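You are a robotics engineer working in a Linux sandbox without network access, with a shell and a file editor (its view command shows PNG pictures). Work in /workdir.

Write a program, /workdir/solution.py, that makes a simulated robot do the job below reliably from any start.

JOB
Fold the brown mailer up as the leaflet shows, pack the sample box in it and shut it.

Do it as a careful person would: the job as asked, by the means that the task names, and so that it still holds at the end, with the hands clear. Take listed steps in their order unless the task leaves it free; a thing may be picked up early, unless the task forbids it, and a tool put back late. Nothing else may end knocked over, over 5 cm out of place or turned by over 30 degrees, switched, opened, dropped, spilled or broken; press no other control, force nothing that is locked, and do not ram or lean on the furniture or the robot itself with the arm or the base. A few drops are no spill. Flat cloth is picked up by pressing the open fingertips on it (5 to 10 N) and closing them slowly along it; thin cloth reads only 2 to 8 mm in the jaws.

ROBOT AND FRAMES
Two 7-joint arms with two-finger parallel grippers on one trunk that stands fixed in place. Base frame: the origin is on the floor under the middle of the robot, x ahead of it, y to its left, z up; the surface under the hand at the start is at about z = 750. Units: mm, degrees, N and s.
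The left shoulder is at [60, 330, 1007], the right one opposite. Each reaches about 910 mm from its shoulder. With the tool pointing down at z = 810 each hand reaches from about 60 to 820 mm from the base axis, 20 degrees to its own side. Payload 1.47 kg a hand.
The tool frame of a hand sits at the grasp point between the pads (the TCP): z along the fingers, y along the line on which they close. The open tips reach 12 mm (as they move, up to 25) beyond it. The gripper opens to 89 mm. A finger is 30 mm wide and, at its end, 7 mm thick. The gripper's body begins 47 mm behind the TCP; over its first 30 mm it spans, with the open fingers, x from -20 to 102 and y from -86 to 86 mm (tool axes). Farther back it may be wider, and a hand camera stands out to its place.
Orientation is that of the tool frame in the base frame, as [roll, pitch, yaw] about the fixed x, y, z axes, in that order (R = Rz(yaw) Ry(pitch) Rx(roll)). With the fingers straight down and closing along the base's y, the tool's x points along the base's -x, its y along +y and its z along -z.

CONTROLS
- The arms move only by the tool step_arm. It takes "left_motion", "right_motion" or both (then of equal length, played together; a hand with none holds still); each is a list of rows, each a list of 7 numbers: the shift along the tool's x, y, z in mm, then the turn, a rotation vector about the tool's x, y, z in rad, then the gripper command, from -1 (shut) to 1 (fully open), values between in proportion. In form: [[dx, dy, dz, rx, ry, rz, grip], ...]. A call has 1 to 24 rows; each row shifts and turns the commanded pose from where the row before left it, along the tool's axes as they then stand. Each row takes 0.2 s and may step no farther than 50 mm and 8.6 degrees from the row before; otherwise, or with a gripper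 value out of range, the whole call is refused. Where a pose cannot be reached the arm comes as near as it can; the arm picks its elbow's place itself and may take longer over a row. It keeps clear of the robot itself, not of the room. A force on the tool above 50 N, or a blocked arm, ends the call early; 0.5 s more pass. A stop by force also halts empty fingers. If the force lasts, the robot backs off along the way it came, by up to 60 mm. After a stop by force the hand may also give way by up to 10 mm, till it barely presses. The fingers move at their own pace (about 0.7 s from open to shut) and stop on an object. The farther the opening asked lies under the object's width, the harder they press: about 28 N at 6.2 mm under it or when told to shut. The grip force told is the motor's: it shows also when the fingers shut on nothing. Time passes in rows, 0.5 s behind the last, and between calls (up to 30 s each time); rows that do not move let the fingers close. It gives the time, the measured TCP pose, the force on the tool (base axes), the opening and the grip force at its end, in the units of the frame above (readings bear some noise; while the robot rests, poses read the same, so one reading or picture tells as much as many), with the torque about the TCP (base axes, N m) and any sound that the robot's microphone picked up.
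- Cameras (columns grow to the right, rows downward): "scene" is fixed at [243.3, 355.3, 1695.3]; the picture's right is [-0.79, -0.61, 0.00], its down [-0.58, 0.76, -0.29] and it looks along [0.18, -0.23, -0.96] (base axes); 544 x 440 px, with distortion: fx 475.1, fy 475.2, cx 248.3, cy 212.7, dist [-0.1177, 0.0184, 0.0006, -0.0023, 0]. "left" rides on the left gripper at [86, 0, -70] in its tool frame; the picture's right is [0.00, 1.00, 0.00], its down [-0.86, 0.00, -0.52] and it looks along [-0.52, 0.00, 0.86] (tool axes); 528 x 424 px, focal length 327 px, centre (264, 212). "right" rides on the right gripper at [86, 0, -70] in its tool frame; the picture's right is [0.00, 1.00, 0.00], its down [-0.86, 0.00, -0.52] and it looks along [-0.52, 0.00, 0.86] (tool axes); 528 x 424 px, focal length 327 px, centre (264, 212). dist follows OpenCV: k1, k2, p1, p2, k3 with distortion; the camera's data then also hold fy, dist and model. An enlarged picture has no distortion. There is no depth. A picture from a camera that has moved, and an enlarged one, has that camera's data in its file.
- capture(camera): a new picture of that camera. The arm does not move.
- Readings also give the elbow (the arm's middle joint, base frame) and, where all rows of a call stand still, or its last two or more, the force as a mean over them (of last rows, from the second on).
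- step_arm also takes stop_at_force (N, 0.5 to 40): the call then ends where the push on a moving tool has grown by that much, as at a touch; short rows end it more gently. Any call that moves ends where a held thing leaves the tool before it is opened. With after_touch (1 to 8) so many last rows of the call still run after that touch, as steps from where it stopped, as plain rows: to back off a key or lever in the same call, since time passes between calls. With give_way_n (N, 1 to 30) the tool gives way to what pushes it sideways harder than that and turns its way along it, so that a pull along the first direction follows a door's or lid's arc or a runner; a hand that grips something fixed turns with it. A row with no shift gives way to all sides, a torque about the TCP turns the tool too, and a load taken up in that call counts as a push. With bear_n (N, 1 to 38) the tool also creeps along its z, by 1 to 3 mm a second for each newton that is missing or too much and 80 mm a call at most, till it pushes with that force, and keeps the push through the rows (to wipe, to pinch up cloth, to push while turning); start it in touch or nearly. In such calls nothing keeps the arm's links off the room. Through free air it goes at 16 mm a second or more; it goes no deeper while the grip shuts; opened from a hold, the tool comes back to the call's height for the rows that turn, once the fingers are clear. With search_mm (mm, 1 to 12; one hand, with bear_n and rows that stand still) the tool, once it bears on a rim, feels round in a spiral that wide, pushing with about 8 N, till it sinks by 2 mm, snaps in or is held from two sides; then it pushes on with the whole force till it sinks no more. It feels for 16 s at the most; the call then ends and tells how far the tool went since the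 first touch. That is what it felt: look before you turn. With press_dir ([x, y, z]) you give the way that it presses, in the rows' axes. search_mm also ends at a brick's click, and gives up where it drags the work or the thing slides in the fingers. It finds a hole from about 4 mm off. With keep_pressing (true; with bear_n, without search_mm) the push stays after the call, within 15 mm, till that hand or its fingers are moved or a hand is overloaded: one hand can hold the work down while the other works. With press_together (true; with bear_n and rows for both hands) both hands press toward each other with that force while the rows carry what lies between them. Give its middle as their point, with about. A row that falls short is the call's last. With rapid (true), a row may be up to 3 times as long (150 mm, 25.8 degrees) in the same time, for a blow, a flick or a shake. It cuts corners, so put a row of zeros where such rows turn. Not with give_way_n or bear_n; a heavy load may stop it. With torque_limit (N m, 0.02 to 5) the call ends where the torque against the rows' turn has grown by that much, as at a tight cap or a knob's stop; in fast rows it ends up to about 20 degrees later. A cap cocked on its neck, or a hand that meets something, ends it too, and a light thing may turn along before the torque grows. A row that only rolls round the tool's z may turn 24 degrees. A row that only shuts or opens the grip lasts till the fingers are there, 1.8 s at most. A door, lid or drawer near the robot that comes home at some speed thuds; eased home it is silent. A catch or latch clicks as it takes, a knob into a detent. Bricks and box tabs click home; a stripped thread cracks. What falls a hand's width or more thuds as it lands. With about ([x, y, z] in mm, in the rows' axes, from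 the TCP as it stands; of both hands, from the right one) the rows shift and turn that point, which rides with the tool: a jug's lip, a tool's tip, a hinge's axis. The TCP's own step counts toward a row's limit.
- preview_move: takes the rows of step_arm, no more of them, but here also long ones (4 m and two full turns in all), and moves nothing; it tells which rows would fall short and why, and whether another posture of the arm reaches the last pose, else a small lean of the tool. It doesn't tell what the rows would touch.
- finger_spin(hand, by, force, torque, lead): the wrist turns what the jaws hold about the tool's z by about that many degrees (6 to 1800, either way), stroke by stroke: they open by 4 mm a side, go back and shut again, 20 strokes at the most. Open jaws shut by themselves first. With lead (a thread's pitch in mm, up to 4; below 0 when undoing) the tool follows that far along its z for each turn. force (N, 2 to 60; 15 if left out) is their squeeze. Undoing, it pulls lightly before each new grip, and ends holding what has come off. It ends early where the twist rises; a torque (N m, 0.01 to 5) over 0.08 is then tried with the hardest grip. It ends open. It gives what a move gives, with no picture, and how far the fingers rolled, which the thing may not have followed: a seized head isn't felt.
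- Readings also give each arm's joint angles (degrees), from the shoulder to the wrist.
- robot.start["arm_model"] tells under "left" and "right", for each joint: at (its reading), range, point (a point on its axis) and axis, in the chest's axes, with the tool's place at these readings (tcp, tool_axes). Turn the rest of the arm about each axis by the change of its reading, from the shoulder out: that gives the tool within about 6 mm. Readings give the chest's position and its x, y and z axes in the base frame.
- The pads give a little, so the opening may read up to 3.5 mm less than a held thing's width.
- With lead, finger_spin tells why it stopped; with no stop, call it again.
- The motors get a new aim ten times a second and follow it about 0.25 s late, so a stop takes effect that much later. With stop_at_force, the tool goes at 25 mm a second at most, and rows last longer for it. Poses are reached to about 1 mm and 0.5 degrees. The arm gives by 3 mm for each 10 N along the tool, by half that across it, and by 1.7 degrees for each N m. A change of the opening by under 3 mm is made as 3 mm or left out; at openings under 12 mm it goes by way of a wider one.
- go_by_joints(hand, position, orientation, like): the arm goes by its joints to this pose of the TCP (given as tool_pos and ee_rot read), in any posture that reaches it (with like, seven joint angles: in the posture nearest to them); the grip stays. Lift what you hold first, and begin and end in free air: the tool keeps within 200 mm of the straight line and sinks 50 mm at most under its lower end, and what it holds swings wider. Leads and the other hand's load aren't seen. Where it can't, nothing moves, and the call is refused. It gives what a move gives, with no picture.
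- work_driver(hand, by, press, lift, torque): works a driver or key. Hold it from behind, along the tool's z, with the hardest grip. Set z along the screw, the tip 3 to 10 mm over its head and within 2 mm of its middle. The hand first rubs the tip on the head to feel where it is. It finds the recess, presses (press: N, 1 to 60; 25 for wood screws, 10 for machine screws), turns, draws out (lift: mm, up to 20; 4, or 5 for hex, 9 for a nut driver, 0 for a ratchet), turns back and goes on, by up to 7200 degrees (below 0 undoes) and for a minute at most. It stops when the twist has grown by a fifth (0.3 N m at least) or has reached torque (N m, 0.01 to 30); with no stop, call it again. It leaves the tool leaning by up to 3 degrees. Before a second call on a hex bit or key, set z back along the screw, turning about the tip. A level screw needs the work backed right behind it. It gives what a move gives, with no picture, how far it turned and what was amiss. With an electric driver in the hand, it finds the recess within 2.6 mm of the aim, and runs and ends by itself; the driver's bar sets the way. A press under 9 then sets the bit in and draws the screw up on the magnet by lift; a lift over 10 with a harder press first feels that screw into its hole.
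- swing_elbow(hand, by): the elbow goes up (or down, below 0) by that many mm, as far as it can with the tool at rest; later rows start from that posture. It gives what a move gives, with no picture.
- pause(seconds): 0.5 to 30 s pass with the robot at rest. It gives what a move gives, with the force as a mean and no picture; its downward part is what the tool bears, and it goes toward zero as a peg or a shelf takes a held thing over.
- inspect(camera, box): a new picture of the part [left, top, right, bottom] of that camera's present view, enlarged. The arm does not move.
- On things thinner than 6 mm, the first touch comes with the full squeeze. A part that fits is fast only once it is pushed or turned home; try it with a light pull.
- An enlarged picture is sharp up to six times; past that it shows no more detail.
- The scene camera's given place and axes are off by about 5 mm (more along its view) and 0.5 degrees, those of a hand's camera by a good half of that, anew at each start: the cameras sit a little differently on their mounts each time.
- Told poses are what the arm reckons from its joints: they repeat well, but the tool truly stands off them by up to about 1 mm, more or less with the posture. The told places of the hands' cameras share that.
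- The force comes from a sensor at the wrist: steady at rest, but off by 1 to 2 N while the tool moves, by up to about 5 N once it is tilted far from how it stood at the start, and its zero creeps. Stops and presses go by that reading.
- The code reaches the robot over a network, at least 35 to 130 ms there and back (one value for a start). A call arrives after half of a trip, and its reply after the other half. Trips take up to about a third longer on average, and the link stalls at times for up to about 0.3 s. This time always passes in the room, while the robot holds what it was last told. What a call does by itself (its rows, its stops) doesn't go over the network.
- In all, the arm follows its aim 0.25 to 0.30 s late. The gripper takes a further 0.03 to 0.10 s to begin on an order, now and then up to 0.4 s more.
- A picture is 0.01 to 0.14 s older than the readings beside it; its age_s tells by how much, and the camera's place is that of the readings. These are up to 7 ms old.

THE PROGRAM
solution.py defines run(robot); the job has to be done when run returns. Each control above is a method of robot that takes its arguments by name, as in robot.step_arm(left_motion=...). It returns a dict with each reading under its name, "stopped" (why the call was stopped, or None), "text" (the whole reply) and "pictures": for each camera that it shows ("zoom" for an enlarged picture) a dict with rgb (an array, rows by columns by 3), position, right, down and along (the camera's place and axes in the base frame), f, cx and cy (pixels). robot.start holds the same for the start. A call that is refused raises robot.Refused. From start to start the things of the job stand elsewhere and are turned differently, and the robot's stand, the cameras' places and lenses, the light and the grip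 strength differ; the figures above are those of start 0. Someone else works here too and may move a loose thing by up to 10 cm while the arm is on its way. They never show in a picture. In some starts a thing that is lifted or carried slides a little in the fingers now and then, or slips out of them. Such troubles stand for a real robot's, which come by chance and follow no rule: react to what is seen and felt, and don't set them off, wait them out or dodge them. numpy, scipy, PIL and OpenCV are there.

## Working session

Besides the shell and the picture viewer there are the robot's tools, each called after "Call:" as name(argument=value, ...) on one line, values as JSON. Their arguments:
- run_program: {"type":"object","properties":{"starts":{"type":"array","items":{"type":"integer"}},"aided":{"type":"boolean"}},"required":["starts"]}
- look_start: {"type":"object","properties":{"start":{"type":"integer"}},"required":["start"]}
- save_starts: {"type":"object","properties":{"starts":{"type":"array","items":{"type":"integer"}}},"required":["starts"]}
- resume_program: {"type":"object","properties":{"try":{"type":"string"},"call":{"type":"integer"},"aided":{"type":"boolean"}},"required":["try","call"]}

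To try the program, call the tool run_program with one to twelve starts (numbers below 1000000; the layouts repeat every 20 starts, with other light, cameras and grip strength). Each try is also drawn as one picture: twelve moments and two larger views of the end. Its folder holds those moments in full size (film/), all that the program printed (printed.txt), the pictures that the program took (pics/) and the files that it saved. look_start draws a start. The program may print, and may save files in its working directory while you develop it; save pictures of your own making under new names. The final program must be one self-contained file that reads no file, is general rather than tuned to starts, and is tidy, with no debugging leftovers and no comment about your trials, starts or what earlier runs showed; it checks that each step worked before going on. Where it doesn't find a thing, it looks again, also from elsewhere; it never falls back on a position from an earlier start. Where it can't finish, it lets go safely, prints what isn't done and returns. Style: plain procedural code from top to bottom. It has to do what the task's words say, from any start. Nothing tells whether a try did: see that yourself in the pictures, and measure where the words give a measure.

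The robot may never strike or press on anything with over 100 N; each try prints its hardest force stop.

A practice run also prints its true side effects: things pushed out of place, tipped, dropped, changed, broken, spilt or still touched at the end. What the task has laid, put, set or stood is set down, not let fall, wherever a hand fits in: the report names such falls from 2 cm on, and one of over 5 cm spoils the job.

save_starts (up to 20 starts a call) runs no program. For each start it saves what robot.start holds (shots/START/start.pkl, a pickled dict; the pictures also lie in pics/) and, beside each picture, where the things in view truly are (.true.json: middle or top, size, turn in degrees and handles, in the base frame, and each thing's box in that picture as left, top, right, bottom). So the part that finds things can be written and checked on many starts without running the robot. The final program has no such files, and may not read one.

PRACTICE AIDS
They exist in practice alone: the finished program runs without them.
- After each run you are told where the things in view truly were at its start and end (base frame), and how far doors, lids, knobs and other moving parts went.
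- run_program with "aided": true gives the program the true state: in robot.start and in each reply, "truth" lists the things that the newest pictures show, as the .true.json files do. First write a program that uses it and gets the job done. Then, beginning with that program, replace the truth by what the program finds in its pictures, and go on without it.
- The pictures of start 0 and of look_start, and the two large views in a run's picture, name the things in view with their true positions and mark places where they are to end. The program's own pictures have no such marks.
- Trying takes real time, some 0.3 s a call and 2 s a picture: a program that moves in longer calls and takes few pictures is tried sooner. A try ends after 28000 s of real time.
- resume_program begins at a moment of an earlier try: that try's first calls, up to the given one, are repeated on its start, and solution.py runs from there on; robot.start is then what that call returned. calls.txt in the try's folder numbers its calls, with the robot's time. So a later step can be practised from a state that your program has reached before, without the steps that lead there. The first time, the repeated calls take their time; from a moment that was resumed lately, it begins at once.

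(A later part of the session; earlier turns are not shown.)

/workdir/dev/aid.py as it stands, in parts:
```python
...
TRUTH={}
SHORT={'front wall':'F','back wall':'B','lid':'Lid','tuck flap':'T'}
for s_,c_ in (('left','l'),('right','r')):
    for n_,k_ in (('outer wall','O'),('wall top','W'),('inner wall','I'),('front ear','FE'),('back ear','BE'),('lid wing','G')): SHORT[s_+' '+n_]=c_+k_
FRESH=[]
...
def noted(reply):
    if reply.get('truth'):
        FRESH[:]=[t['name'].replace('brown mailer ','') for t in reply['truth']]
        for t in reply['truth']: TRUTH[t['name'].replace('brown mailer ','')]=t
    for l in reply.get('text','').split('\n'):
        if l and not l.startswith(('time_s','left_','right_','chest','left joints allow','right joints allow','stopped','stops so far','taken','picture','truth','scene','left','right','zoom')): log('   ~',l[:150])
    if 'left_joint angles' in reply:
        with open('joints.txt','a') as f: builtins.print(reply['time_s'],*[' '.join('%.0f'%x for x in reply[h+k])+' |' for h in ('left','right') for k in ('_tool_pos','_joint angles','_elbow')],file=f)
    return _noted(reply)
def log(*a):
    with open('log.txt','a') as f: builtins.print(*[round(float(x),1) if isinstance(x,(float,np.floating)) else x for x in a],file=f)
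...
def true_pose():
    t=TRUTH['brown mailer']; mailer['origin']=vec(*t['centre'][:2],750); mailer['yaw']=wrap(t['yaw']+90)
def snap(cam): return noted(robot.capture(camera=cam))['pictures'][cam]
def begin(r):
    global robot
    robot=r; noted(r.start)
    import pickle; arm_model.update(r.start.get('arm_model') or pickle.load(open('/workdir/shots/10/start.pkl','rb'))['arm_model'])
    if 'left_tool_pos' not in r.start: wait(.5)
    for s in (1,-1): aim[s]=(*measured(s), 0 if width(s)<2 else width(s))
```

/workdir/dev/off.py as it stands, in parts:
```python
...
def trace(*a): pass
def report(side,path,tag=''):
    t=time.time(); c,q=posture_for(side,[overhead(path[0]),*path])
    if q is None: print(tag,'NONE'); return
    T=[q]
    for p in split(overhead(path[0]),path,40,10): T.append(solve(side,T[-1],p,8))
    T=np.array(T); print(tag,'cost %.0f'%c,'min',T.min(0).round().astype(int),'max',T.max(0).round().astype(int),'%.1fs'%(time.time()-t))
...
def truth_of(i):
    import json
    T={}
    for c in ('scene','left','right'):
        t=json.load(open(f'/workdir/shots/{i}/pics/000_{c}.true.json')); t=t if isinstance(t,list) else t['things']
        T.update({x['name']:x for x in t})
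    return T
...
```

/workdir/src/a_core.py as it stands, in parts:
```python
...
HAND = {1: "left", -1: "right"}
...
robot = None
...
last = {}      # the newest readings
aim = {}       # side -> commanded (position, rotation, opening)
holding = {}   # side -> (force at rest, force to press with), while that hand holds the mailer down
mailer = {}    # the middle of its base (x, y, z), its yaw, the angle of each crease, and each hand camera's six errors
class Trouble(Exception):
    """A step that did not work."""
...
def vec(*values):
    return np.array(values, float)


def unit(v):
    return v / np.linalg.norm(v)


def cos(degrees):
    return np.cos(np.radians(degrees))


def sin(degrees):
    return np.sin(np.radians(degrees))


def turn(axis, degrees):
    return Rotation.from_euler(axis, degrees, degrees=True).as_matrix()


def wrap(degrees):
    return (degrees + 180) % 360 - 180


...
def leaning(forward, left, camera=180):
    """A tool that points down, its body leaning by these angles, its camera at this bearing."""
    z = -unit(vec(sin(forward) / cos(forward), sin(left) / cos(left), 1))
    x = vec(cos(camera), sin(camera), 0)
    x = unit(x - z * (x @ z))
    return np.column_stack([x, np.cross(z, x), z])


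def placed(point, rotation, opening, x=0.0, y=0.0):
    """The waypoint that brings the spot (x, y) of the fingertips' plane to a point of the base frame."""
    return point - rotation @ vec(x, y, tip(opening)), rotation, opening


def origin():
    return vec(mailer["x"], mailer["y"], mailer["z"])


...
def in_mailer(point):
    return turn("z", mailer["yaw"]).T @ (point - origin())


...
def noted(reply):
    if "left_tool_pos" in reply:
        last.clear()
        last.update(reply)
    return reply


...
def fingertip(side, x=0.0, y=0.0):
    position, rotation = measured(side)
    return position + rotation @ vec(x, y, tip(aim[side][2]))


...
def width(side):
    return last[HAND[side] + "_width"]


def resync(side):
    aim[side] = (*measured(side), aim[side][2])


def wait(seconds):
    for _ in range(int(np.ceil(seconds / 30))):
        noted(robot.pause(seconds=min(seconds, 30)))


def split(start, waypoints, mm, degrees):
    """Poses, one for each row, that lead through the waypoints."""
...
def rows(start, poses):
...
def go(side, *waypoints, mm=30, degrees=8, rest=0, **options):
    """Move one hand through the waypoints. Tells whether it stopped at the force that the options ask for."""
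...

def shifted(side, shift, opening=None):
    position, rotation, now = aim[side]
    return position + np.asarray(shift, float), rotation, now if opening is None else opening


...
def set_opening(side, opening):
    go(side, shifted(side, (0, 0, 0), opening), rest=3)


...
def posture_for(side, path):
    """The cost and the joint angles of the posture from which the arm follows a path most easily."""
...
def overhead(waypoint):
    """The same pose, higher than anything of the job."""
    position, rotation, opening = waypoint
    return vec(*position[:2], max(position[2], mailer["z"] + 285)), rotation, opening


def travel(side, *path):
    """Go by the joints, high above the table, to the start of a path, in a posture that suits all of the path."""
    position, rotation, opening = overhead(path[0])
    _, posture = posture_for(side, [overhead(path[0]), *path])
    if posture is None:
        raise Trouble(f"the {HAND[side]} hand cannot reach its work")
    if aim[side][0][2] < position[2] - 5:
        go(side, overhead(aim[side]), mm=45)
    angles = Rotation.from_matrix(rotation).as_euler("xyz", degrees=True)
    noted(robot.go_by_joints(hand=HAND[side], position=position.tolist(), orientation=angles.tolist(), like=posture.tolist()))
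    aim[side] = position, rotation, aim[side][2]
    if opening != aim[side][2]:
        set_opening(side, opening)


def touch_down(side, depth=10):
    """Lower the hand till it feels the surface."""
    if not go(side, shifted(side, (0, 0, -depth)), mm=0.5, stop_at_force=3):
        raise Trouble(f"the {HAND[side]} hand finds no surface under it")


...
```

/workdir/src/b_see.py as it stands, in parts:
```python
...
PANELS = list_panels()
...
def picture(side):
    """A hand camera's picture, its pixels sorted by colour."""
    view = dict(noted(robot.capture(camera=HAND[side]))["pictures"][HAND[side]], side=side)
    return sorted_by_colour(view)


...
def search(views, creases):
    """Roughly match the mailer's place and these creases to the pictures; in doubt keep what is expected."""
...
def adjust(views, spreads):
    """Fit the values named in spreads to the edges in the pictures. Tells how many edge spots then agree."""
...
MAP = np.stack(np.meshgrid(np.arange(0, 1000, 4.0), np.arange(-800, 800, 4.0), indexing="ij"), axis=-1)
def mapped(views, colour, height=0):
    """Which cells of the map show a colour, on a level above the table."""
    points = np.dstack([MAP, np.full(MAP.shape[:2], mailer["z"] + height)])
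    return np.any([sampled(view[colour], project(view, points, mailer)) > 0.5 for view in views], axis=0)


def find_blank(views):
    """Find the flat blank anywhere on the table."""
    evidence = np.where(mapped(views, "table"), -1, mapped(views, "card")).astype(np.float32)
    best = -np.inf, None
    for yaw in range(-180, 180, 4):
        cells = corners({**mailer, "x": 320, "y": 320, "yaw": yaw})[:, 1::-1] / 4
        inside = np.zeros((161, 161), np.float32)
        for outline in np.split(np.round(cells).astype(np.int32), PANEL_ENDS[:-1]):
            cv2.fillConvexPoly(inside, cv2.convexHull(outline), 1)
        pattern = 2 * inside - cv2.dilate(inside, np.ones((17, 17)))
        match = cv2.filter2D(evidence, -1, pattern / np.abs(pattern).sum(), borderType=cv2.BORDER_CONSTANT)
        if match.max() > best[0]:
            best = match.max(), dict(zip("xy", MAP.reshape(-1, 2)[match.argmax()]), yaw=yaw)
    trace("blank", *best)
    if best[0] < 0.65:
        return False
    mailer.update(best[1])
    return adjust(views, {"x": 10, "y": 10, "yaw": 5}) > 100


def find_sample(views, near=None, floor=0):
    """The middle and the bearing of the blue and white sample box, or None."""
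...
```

```bash
cd /workdir; python - <<'E'
s=open('src/b_see.py').read().replace("best[0] < 0.65","best[0] < 0.6")
s+='''

def looking(eye, target, bearing):
    """The waypoint from which a hand's camera looks at a target, the picture's top toward this bearing."""
    along = unit(target - eye)
    up = vec(cos(bearing), sin(bearing), 0)
    up = unit(up - along * (up @ along))
    x, z = unit(0.86 * up - 0.52 * along), unit(0.52 * up + 0.86 * along)
    rotation = np.column_stack([x, np.cross(z, x), z])
    return eye - rotation @ vec(86, 0, -70), rotation, 88


def survey(attempt=0):
    """Pictures of the whole table; each further attempt is from other places."""
    ahead, aside = ((0, 0), (110, 60), (0, 170))[attempt % 3]
    for side in sorted(HAND, key=lambda side: -side * aim[side][0][1]):
        y = side * (210 + aside)
        travel(side, looking(vec(250 + ahead, y, mailer["z"] + 480), vec(420 + ahead, y, mailer["z"]), 180 + 15 * side))
    wait(0.5)
    return [picture(side) for side in HAND]


def stand_back(side, attempt=0):
    """Bring a hand to where it is out of the way and sees the mailer."""
    eye = origin() + vec(-130, 230 * side, 380) + attempt * vec(50, 20 * side, 30)
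    travel(side, looking(eye, origin() + vec(25, 0, 40), 180 + 20 * side))


def calibrate():
    """Find how the hand cameras sit on their mounts, by looking at the flat blank from several sides."""
    middle, views = origin() + vec(45, 0, 0), []
    stand_back(1)
    stand_back(-1)
    for side in HAND:
        for eye, bearing in ((vec(0, 230 * side, 390), 90 * side), (vec(-30, 40 * side, 430), -90 * side)):
            travel(side, looking(middle + eye, middle, bearing))
            wait(0.5)
            views.append(picture(side))
        stand_back(side)
        wait(0.5)
        views.append(picture(side))
    mounts = {(side, axis): 3 if axis < 3 else 0.4 for side in HAND for axis in range(6)}
    keep(views)
    if adjust(views, {"x": 10, "y": 10, "yaw": 5, **mounts}) < 400:
        raise Trouble("the pictures of the blank do not agree")
    adjust(views[2::3], mounts)
    trace("calibrated", vec(*[mailer[key] for key in mounts]))


def look(expected=None):
    """Find the mailer's place and its creases anew, given the angles that some creases should have now."""
    expected = expected or {}
    before = {**mailer, **expected}
    for attempt in range(3):
        for side in HAND:
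            stand_back(side, attempt)
        wait(0.5)
        views = [picture(side) for side in HAND]
        keep(views, expected)
        search(views, expected) if mailer.update(before) is None else None
        count = adjust(views, {"x": 10, "y": 10, "yaw": 5, **{name: 10 if name in expected else 2 for name in list(PANELS)[1:]}})
        compare(count)
        if count > 80:
            return views
        mailer.update(before)
    raise Trouble("the mailer is not to be seen")
'''
open('src/b_see.py','w').write(s.replace("        search(views, expected) if mailer.update(before) is None else None\n","        mailer.update(before)\n        search(views, expected)\n"))

open('src/b_tplace.py','w').write('''

# ---------------------------------------------------------------- the sample box

def locate_sample():
    for attempt in range(3):
        views = survey(attempt)
        sample = find_sample(views)
        if sample:
            return sample, views
    raise Trouble("the sample box is not to be found")


def carry_sample(sample, way):
    """Take the sample box up and set it down at the end of a way, given as spots for its underside and bearings."""
    held = lambda point, bearing, opening=44: placed(point + vec(0, 0, 10), leaning(0, 0, bearing), opening)
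    at = lambda height, opening: held(vec(*sample[0], mailer["z"] + height), (sample[1] + 20) % 180 - 20, opening)
    path = [held(*station) for station in way]
    travel(-1, at(150, 85), at(0, 85), *path)
    go(-1, at(130, 85), rest=3)
    sample = find_sample([picture(-1)], sample[0])
    if not sample:
        raise Trouble("the sample box has gone")
    go(-1, at(130, 85), at(30, 85))
    if go(-1, at(0, 85), mm=5, rest=1, stop_at_force=6):
        raise Trouble("a finger came down on the sample box")
    go(-1, at(0, 44), mm=2, rest=5)
    for waypoint in [at(15, 44), *path]:
        if not 47 < width(-1) < 55:
            break
        go(-1, waypoint, mm=15, degrees=5, rest=1)
    trace("carried", width(-1))
    if not 47 < width(-1) < 55:
        raise Trouble("the sample box is not in the fingers")
    touch_down(-1, 30)
    trace("set down", fingertip(-1))
    set_opening(-1, 62)
    go(-1, shifted(-1, (0, 0, 70)), mm=10)


def park_sample():
    """Set the sample box aside, out of the way of the blank and the hands."""
    for _ in range(5):
        sample, views = locate_sample()
        if sample[0][1] < -385:
            return
        free = mapped(views, "table") | (np.linalg.norm(MAP - sample[0], axis=-1) < 85)
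        free = cv2.erode(cv2.medianBlur(free.astype(np.uint8), 5), np.ones((39, 33))) > 0
        spots = MAP[free & (MAP[..., 1] < -405)]
        if not len(spots):
            raise Trouble("there is no room to set the sample box aside")
        spot = spots[np.argmin(np.linalg.norm(spots - vec(400, -410), axis=1))]
        try:
            carry_sample(sample, [(vec(*spot, mailer["z"] + 12), 90)])
        except Trouble as trouble:
            recover(trouble)
    raise Trouble("the sample box could not be set aside")


# ---------------------------------------------------------------- bringing the blank in front of the robot

SIDE_NOOK, LID_NOOK = vec(73.2, 154.7), vec(234.5, 89.8)
TURNING_POINT = vec(45, 0, 0)


def in_nook(nook, place, camera, height, gap=(1.2, 1.2)):
    """Shut fingers in a corner of the blank's outline, its turning point at place (x, y, yaw)."""
    spot = vec(*(nook + np.sign(nook) * gap), height) - TURNING_POINT
    return placed(vec(*place[:2], mailer["z"]) + turn("z", place[2]) @ spot, leaning(0, 0, place[2] + camera), 0)


def room_ahead(views, right, left):
    """How far ahead the table is clear between these two values of y."""
    taken = mapped(views, "white") & (MAP[..., 1] > right) & (MAP[..., 1] < left) & (MAP[..., 0] > mailer["x"] + 100)
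    return MAP[taken.sum(axis=1) > 4, 0, 0].min(initial=1000)


def plan_stroke(start, turning_x, goal_x, table_edge):
    """Two corners and a way by which both hands bring the blank as near as they can to its place."""
    pairs = [(SIDE_NOOK * (-1, side), other * (1, -side)) for side in HAND for other in (SIDE_NOOK, LID_NOOK)]
    options = []
    for left, right in pairs + [pair[::-1] for pair in pairs]:
        line = wrap(start[2] + np.degrees(np.arctan2(*(left - right)[::-1])))
        if 30 < line < 150:
            for part in (1, 0.6, 0.3):
                yaw = start[2] + part * np.clip(-start[2], 35 - line, 145 - line)
                options.append((abs(yaw) + abs(line - 90) / 100 + 2 * (left[0] + right[0] > 1), yaw, {1: left, -1: right}))
    for _, yaw, nooks in sorted(options, key=lambda option: option[0]):
        stations = [start, vec(min(start[0], turning_x), *start[1:]), vec(turning_x, 0, yaw), vec(goal_x if abs(yaw) < 5 else turning_x, 0, yaw)]
        places = [first + part * (second - first) for first, second in zip(stations, stations[1:])
                  for part in np.linspace(0, 1, 2 + int(np.linalg.norm((second - first) * (1, 1, 4)) / 10))]
        cameras = {}
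        for side, nook in nooks.items():
            costs = {camera: posture_for(side, [overhead(path[0]), *path, overhead(path[-1])])[0] for camera in (0, 180)
                     for path in [[in_nook(nook, place, camera, 0) for place in places[::4] + places[-1:]]]}
            if min(costs.values()) < np.inf and in_nook(nook, start, 0, 0, (16, 16))[0][0] > table_edge + 5:
                cameras[side] = min(costs, key=costs.get)
        if len(cameras) == 2:
            return nooks, cameras, places
    raise Trouble("the hands cannot reach round the blank")


def slide_blank(nooks, cameras, places):
    """Cage the blank loosely between the fingers of both hands and slide it along."""
    heights = {}
    spot = lambda side, place, height, *gap: in_nook(nooks[side], place, cameras[side], height, *gap)
    for side in sorted(HAND, key=lambda side: side * (aim[side][0][1] - spot(side, places[0], 0)[0][1])):
        travel(side, *[spot(side, place, 0) for place in places[::4] + places[-1:]])
    for side in HAND:
        go(side, spot(side, places[0], 40, (16, 16)))
        go(side, spot(side, places[0], 7, (16, 16)), mm=10, rest=1)
        touch_down(side, 16)
        heights[side] = fingertip(side)[2] - mailer["z"] + 1
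        go(side, spot(side, places[0], heights[side], (16, 16)), rest=1)
    trace("landed", vec(*heights.values()))
    if abs(heights[1] - heights[-1]) > 2:
        raise Trouble("a finger came down on the blank")
    gaps = [(16, v) for v in np.linspace(16, 1.2, 5)] + [(u, 1.2) for u in np.linspace(16, 1.2, 5)]
    go_together({side: [spot(side, places[0], heights[side], gap) for gap in gaps] for side in HAND})
    trace("caged")
    go_together({side: [spot(side, place, heights[side]) for place in places + places[-1:] * 2] for side in HAND})
    trace("slid")
    go_together({side: [spot(side, places[-1], height, (5, 5)) for height in (heights[side], 10, 30, 60, 100)] for side in HAND})
    mailer["z"] += np.mean(list(heights.values())) - 1


def place_blank():
    """Bring the blank squarely in front of the robot, its lid pointing away."""
    misses = 0
    for _ in range(9):
        views = survey(misses)
        keep(views)
        if not find_blank(views):
            misses += 1
            continue
        compare(0)
        table_edge = MAP[mapped(views, "table").sum(axis=1) > 30, 0, 0].min()
        goal_x = max(min(420, room_ahead(views, -150, 150) - 285), table_edge + 135)
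        turning_x = min(goal_x + 45, room_ahead(views, min(mailer["y"], 0) - 150, max(mailer["y"], 0) + 150) - 240)
        trace("plan", table_edge, goal_x, turning_x, vec(mailer["x"], mailer["y"], mailer["yaw"]))
        if abs(mailer["x"] - goal_x) < 10 and abs(mailer["y"]) < 25 and abs(mailer["yaw"]) < 5:
            return
        start = vec(*(origin() + turn("z", mailer["yaw"]) @ TURNING_POINT)[:2], wrap(mailer["yaw"]))
        try:
            slide_blank(*plan_stroke(start, turning_x, goal_x + 45, table_edge))
        except Trouble as trouble:
            recover(trouble)
    raise Trouble("the blank could not be brought in front of the robot")
''')

s=open('src/a_core.py').read()
s=s.replace('''def shifted(''','''def go_together(poses):
    """Move both hands through their poses, one for each row."""
    for first in range(0, len(poses[1]), 24):
        reply = noted(robot.step_arm(**{HAND[side] + "_motion": rows(aim[side], poses[side][first:first + 24]) for side in HAND}))
        if reply["stopped"] or "out of reach" in reply["text"]:
            trace("stop", reply["stopped"] or [l for l in reply["text"].split("\\n") if "out of reach" in l])
            for side in HAND:
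                resync(side)
            raise Trouble("the hands cannot move together")
        aim.update({side: poses[side][first:first + 24][-1] for side in HAND})


def shifted(''')
s=s.replace('''    noted(robot.go_by_joints(hand=HAND[side], position=position.tolist(), orientation=angles.tolist(), like=posture.tolist()))
''','''    if np.linalg.norm(position - aim[side][0]) > 1 or not np.allclose(rotation, aim[side][1], atol=0.01):
        try:
            noted(robot.go_by_joints(hand=HAND[side], position=position.tolist(), orientation=angles.tolist(), like=posture.tolist()))
        except robot.Refused as refusal:
            raise Trouble(f"the {HAND[side]} hand finds no way to its work: {refusal}")
''')
s+='''

def recover(trouble):
    """Tell what went wrong and draw the hands back, the working one first."""
    print("Trouble:", trouble)
    trace("recover", trouble)
    for side in sorted(HAND, key=lambda side: side in holding):
        holding.pop(side, None)
        if aim[side][0][2] < mailer["z"] + 250:
            try:
                if last[HAND[side] + "_gripper_force"] > 5 and width(side) > 2:
                    set_opening(side, min(width(side) + 15, 88))
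                go(side, shifted(side, -25 * aim[side][1][:, 2]), mm=5)
                go(side, shifted(side, -70 * aim[side][1][:, 2]), mm=15)
            except Trouble as further:
                print("Trouble:", further)
'''
open('src/a_core.py','w').write(s)

s=open('dev/aid.py').read()
s=s.replace("t=TRUTH['brown mailer']; mailer['origin']=vec(*t['centre'][:2],750); mailer['yaw']=wrap(t['yaw']+90)","t=TRUTH['brown mailer']; mailer.update(x=t['centre'][0],y=t['centre'][1],z=750,yaw=wrap(t['yaw']+90)); mailer.update({k:TRUTH[k]['now'] for k in PANELS if k in TRUTH})")
s=s.replace("    robot=r; noted(r.start)","    robot=r; noted(r.start); mailer.update(dict.fromkeys(PANELS,0.0),x=420,y=0,z=750,yaw=0)")
s+='''KEPT=[0]
def keep(views,expected=None):
    import pickle
    KEPT[0]+=1
    with open('look%02d.pkl'%KEPT[0],'wb') as f: pickle.dump(dict(views=[{k:v for k,v in w.items() if k in('rgb','position','right','down','along','f','cx','cy','side')} for w in views],expected=expected,mailer=dict(mailer),truth=dict(TRUTH),fresh=list(FRESH),time=last['time_s']),f)
def compare(count):
    t=TRUTH.get('brown mailer'); s=''
    if t:
        d=in_mailer(vec(*t['centre'])); s=f"d{d[0]:.1f},{d[1]:.1f},{d[2]-1:.1f},{wrap(t['yaw']+90-mailer['yaw']):.1f} "
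    log('%.0fs look%02d'%(last['time_s'],KEPT[0]),count,s+' '.join(f"{v}={mailer[k]:.0f}"+(f"/{TRUTH[k]['now']:.0f}" if k in FRESH else '') for k,v in SHORT.items() if abs(mailer[k])>2.5 or k in FRESH and abs(TRUTH[k]['now'])>2.5))
'''
s=s.replace("('lid wing','G')","('wing','G')").replace("t['name'].replace('brown mailer ','')","t['name'].replace('brown mailer ','').replace('lid wing','wing')")
open('dev/aid.py','w').write(s)
E
cat >> dev/off.py <<'E'
def keep(*a): pass
def compare(*a): pass
E
cat > /tmp/t.py <<'E'
exec(open('/workdir/dev/off.py').read())
XE=[195,254,242,298,298,210,198,298,195,302,242,234,246,210,206,286,310,346,346,234]
for side in (1,-1):
  for ahead,aside in ((0, 0), (110, 60), (0, 170)):
    y=side*(210+aside); p=looking(vec(250 + ahead, y, mailer["z"] + 480), vec(420 + ahead, y, mailer["z"]), 180 + 15 * side); report(side,[p],str(p[0]))
for x in (365,480):
  mailer['x']=x; side=1; middle=origin()+vec(45,0,0)
  for attempt in (0,2):
    p=looking(origin() + vec(-130, 230 * side, 380) + attempt * vec(50, 20 * side, 30), origin() + vec(25, 0, 40), 180 + 20 * side); report(1,[p],str(p[0])+str(p[1][:,2]*10))
  for eye, bearing in ((vec(0, 230 * side, 390), 90 * side), (vec(-30, 40 * side, 430), -90 * side)):
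    p=looking(middle+eye,middle,bearing); report(1,[p],str(p[0]))
for i in range(20):
    m=truth_of(i)['brown mailer']; yaw=wrap(m['yaw']+90); start=vec(m['centre'][0]+45*cos(yaw),m['centre'][1]+45*sin(yaw),yaw)
    gx=max(min(420,XE[i]+450-285),XE[i]+135); out=''; t=time.time()
    try:
        for k in range(4):
            n,c,pl=plan_stroke(start,gx+45,gx+45,XE[i]); out+=f' | {n[1].round()}{n[-1].round()} {c} ->{pl[-1][2]:.0f}'; start=pl[-1]
            if abs(start[2])<5: break
    except Trouble as e: out+=' FAIL'
    print(i,round(yaw),out,'%.1fs'%(time.time()-t))
E
python /tmp/t.py
```

```text
[ 318.7  220.2 1143.6] cost 0 min [  75  -42  -36  114  -10  103 -121] max [  75  -42  -36  114  -10  103 -121] 0.0s
[ 428.7  280.2 1143.6] cost 0 min [  77  -24  -57   97   -9  103 -144] max [  77  -24  -57   97   -9  103 -144] 0.0s
[ 318.7  390.2 1143.6] cost 0 min [  52  -45  -40  111  -16  112 -148] max [  52  -45  -40  111  -16  112 -148] 0.0s
[ 318.7 -220.2 1143.6] cost 0 min [  75  -42  -36  114  -10  103 -121] max [  75  -42  -36  114  -10  103 -121] 0.0s
[ 428.7 -280.2 1143.6] cost 0 min [  77  -24  -57   98   -9  103 -144] max [  77  -24  -57   98   -9  103 -144] 0.0s
[ 318.7 -390.2 1143.6] cost 0 min [  52  -45  -40  111  -17  112 -148] max [  52  -45  -40  111  -17  112 -148] 0.0s
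[ 305.4  191.2 1053.6][-1.6 -6.7 -7.3] cost 0 min [  72  -74  -51  147  -11   73 -125] max [  72  -74  -51  147  -11   73 -125] 0.0s
[ 382.4  223.  1101.4][-4.  -6.3 -6.7] cost 0 min [  88  -53  -66  116    1   91 -138] max [  88  -53  -66  116    1   91 -138] 0.0s
[ 410.   144.8 1069.1] cost 0 min [112 -44 -58 114 -36  93 151] max [112 -44 -58 114 -36  93 151] 0.0s
[ 387.5   67.6 1072.9] cost 0 min [ 74 -38 -40 137   5  48 -58] max [ 74 -38 -40 137   5  48 -58] 0.0s
[ 420.4  191.2 1053.6][-1.6 -6.7 -7.3] cost 0 min [  85  -56  -65  128   -7   70 -138] max [  85  -56  -65  128   -7   70 -138] 0.0s
[ 497.4  223.  1101.4][-4.  -6.3 -6.7] cost 0 min [ 114  -43  -92   89    5   97 -147] max [ 114  -43  -92   89    5   97 -147] 0.0s
[ 525.   144.8 1069.1] cost 0 min [132 -34 -86  93 -34  90 136] max [132 -34 -86  93 -34  90 136] 0.0s
[ 502.5   67.6 1072.9] cost 0 min [ 87 -15 -62 116  23  54 -79] max [ 87 -15 -62 116  23  54 -79] 0.0s
0 -3  | [-73. 155.][  73. -155.] {1: 180, -1: 0} ->0 0.5s
1 3  | [ 73. 155.][ -73. -155.] {1: 0, -1: 0} ->0 0.7s
2 -1  | [-73. 155.][  73. -155.] {1: 0, -1: 0} ->0 0.6s
3 26  | [ 73. 155.][ -73. -155.] {1: 0, -1: 0} ->0 0.5s
4 30  | [ 73. 155.][ -73. -155.] {1: 0, -1: 0} ->0 0.4s
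5 71  | [ 73. 155.][ -73. -155.] {1: 0, -1: 0} ->0 0.8s
6 39  | [ 73. 155.][ -73. -155.] {1: 0, -1: 0} ->0 0.5s
7 46  | [ 73. 155.][ -73. -155.] {1: 0, -1: 0} ->0 0.4s
8 -48  | [-73. 155.][  73. -155.] {1: 0, -1: 180} ->0 0.4s
9 -21  | [-73. 155.][  73. -155.] {1: 0, -1: 0} ->0 0.3s
10 3  | [ 73. 155.][ -73. -155.] {1: 0, -1: 0} ->0 0.3s
11 -25  | [-73. 155.][  73. -155.] {1: 0, -1: 0} ->0 0.5s
12 -29  | [-73. 155.][  73. -155.] {1: 0, -1: 0} ->0 0.4s
13 73  | [ 73. 155.][ -73. -155.] {1: 0, -1: 0} ->0 0.4s
14 -145  | [ -73. -155.][234.  90.] {1: 180, -1: 180} ->-73 | [-73. 155.][  73. -155.] {1: 0, -1: 180} ->0 0.8s
15 55  | [ 73. 155.][ -73. -155.] {1: 0, -1: 0} ->0 0.4s
16 -116  | [ -73. -155.][234.  90.] {1: 180, -1: 180} ->-73 | [-73. 155.][  73. -155.] {1: 0, -1: 0} ->0 0.8s
17 46  | [ 73. 155.][ -73. -155.] {1: 0, -1: 0} ->0 0.4s
18 64  FAIL 2.4s
19 81  | [234. -90.][-73. 155.] {1: 0, -1: 0} ->73 | [ 73. 155.][ -73. -155.] {1: 180, -1: 0} ->0 3.3s
```

```bash
cd /workdir; ls; wc -l src/* dev/*
```

```text
__pycache__
bak
dev
pics
runs
shots
solution.py
src
start0
tab.py
    324 src/a_core.py
    264 src/b_see.py
    148 src/b_tplace.py
    216 src/c_fold.py
    127 src/d_lid.py
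      0 dev/__pycache__
     49 dev/aid.py
     80 dev/coll.py
     20 dev/kin.py
      2 dev/l
    115 dev/lib.py
      3 dev/mk
     31 dev/off.py
     12 dev/t1.py
     20 dev/view.py
   1411 total
```

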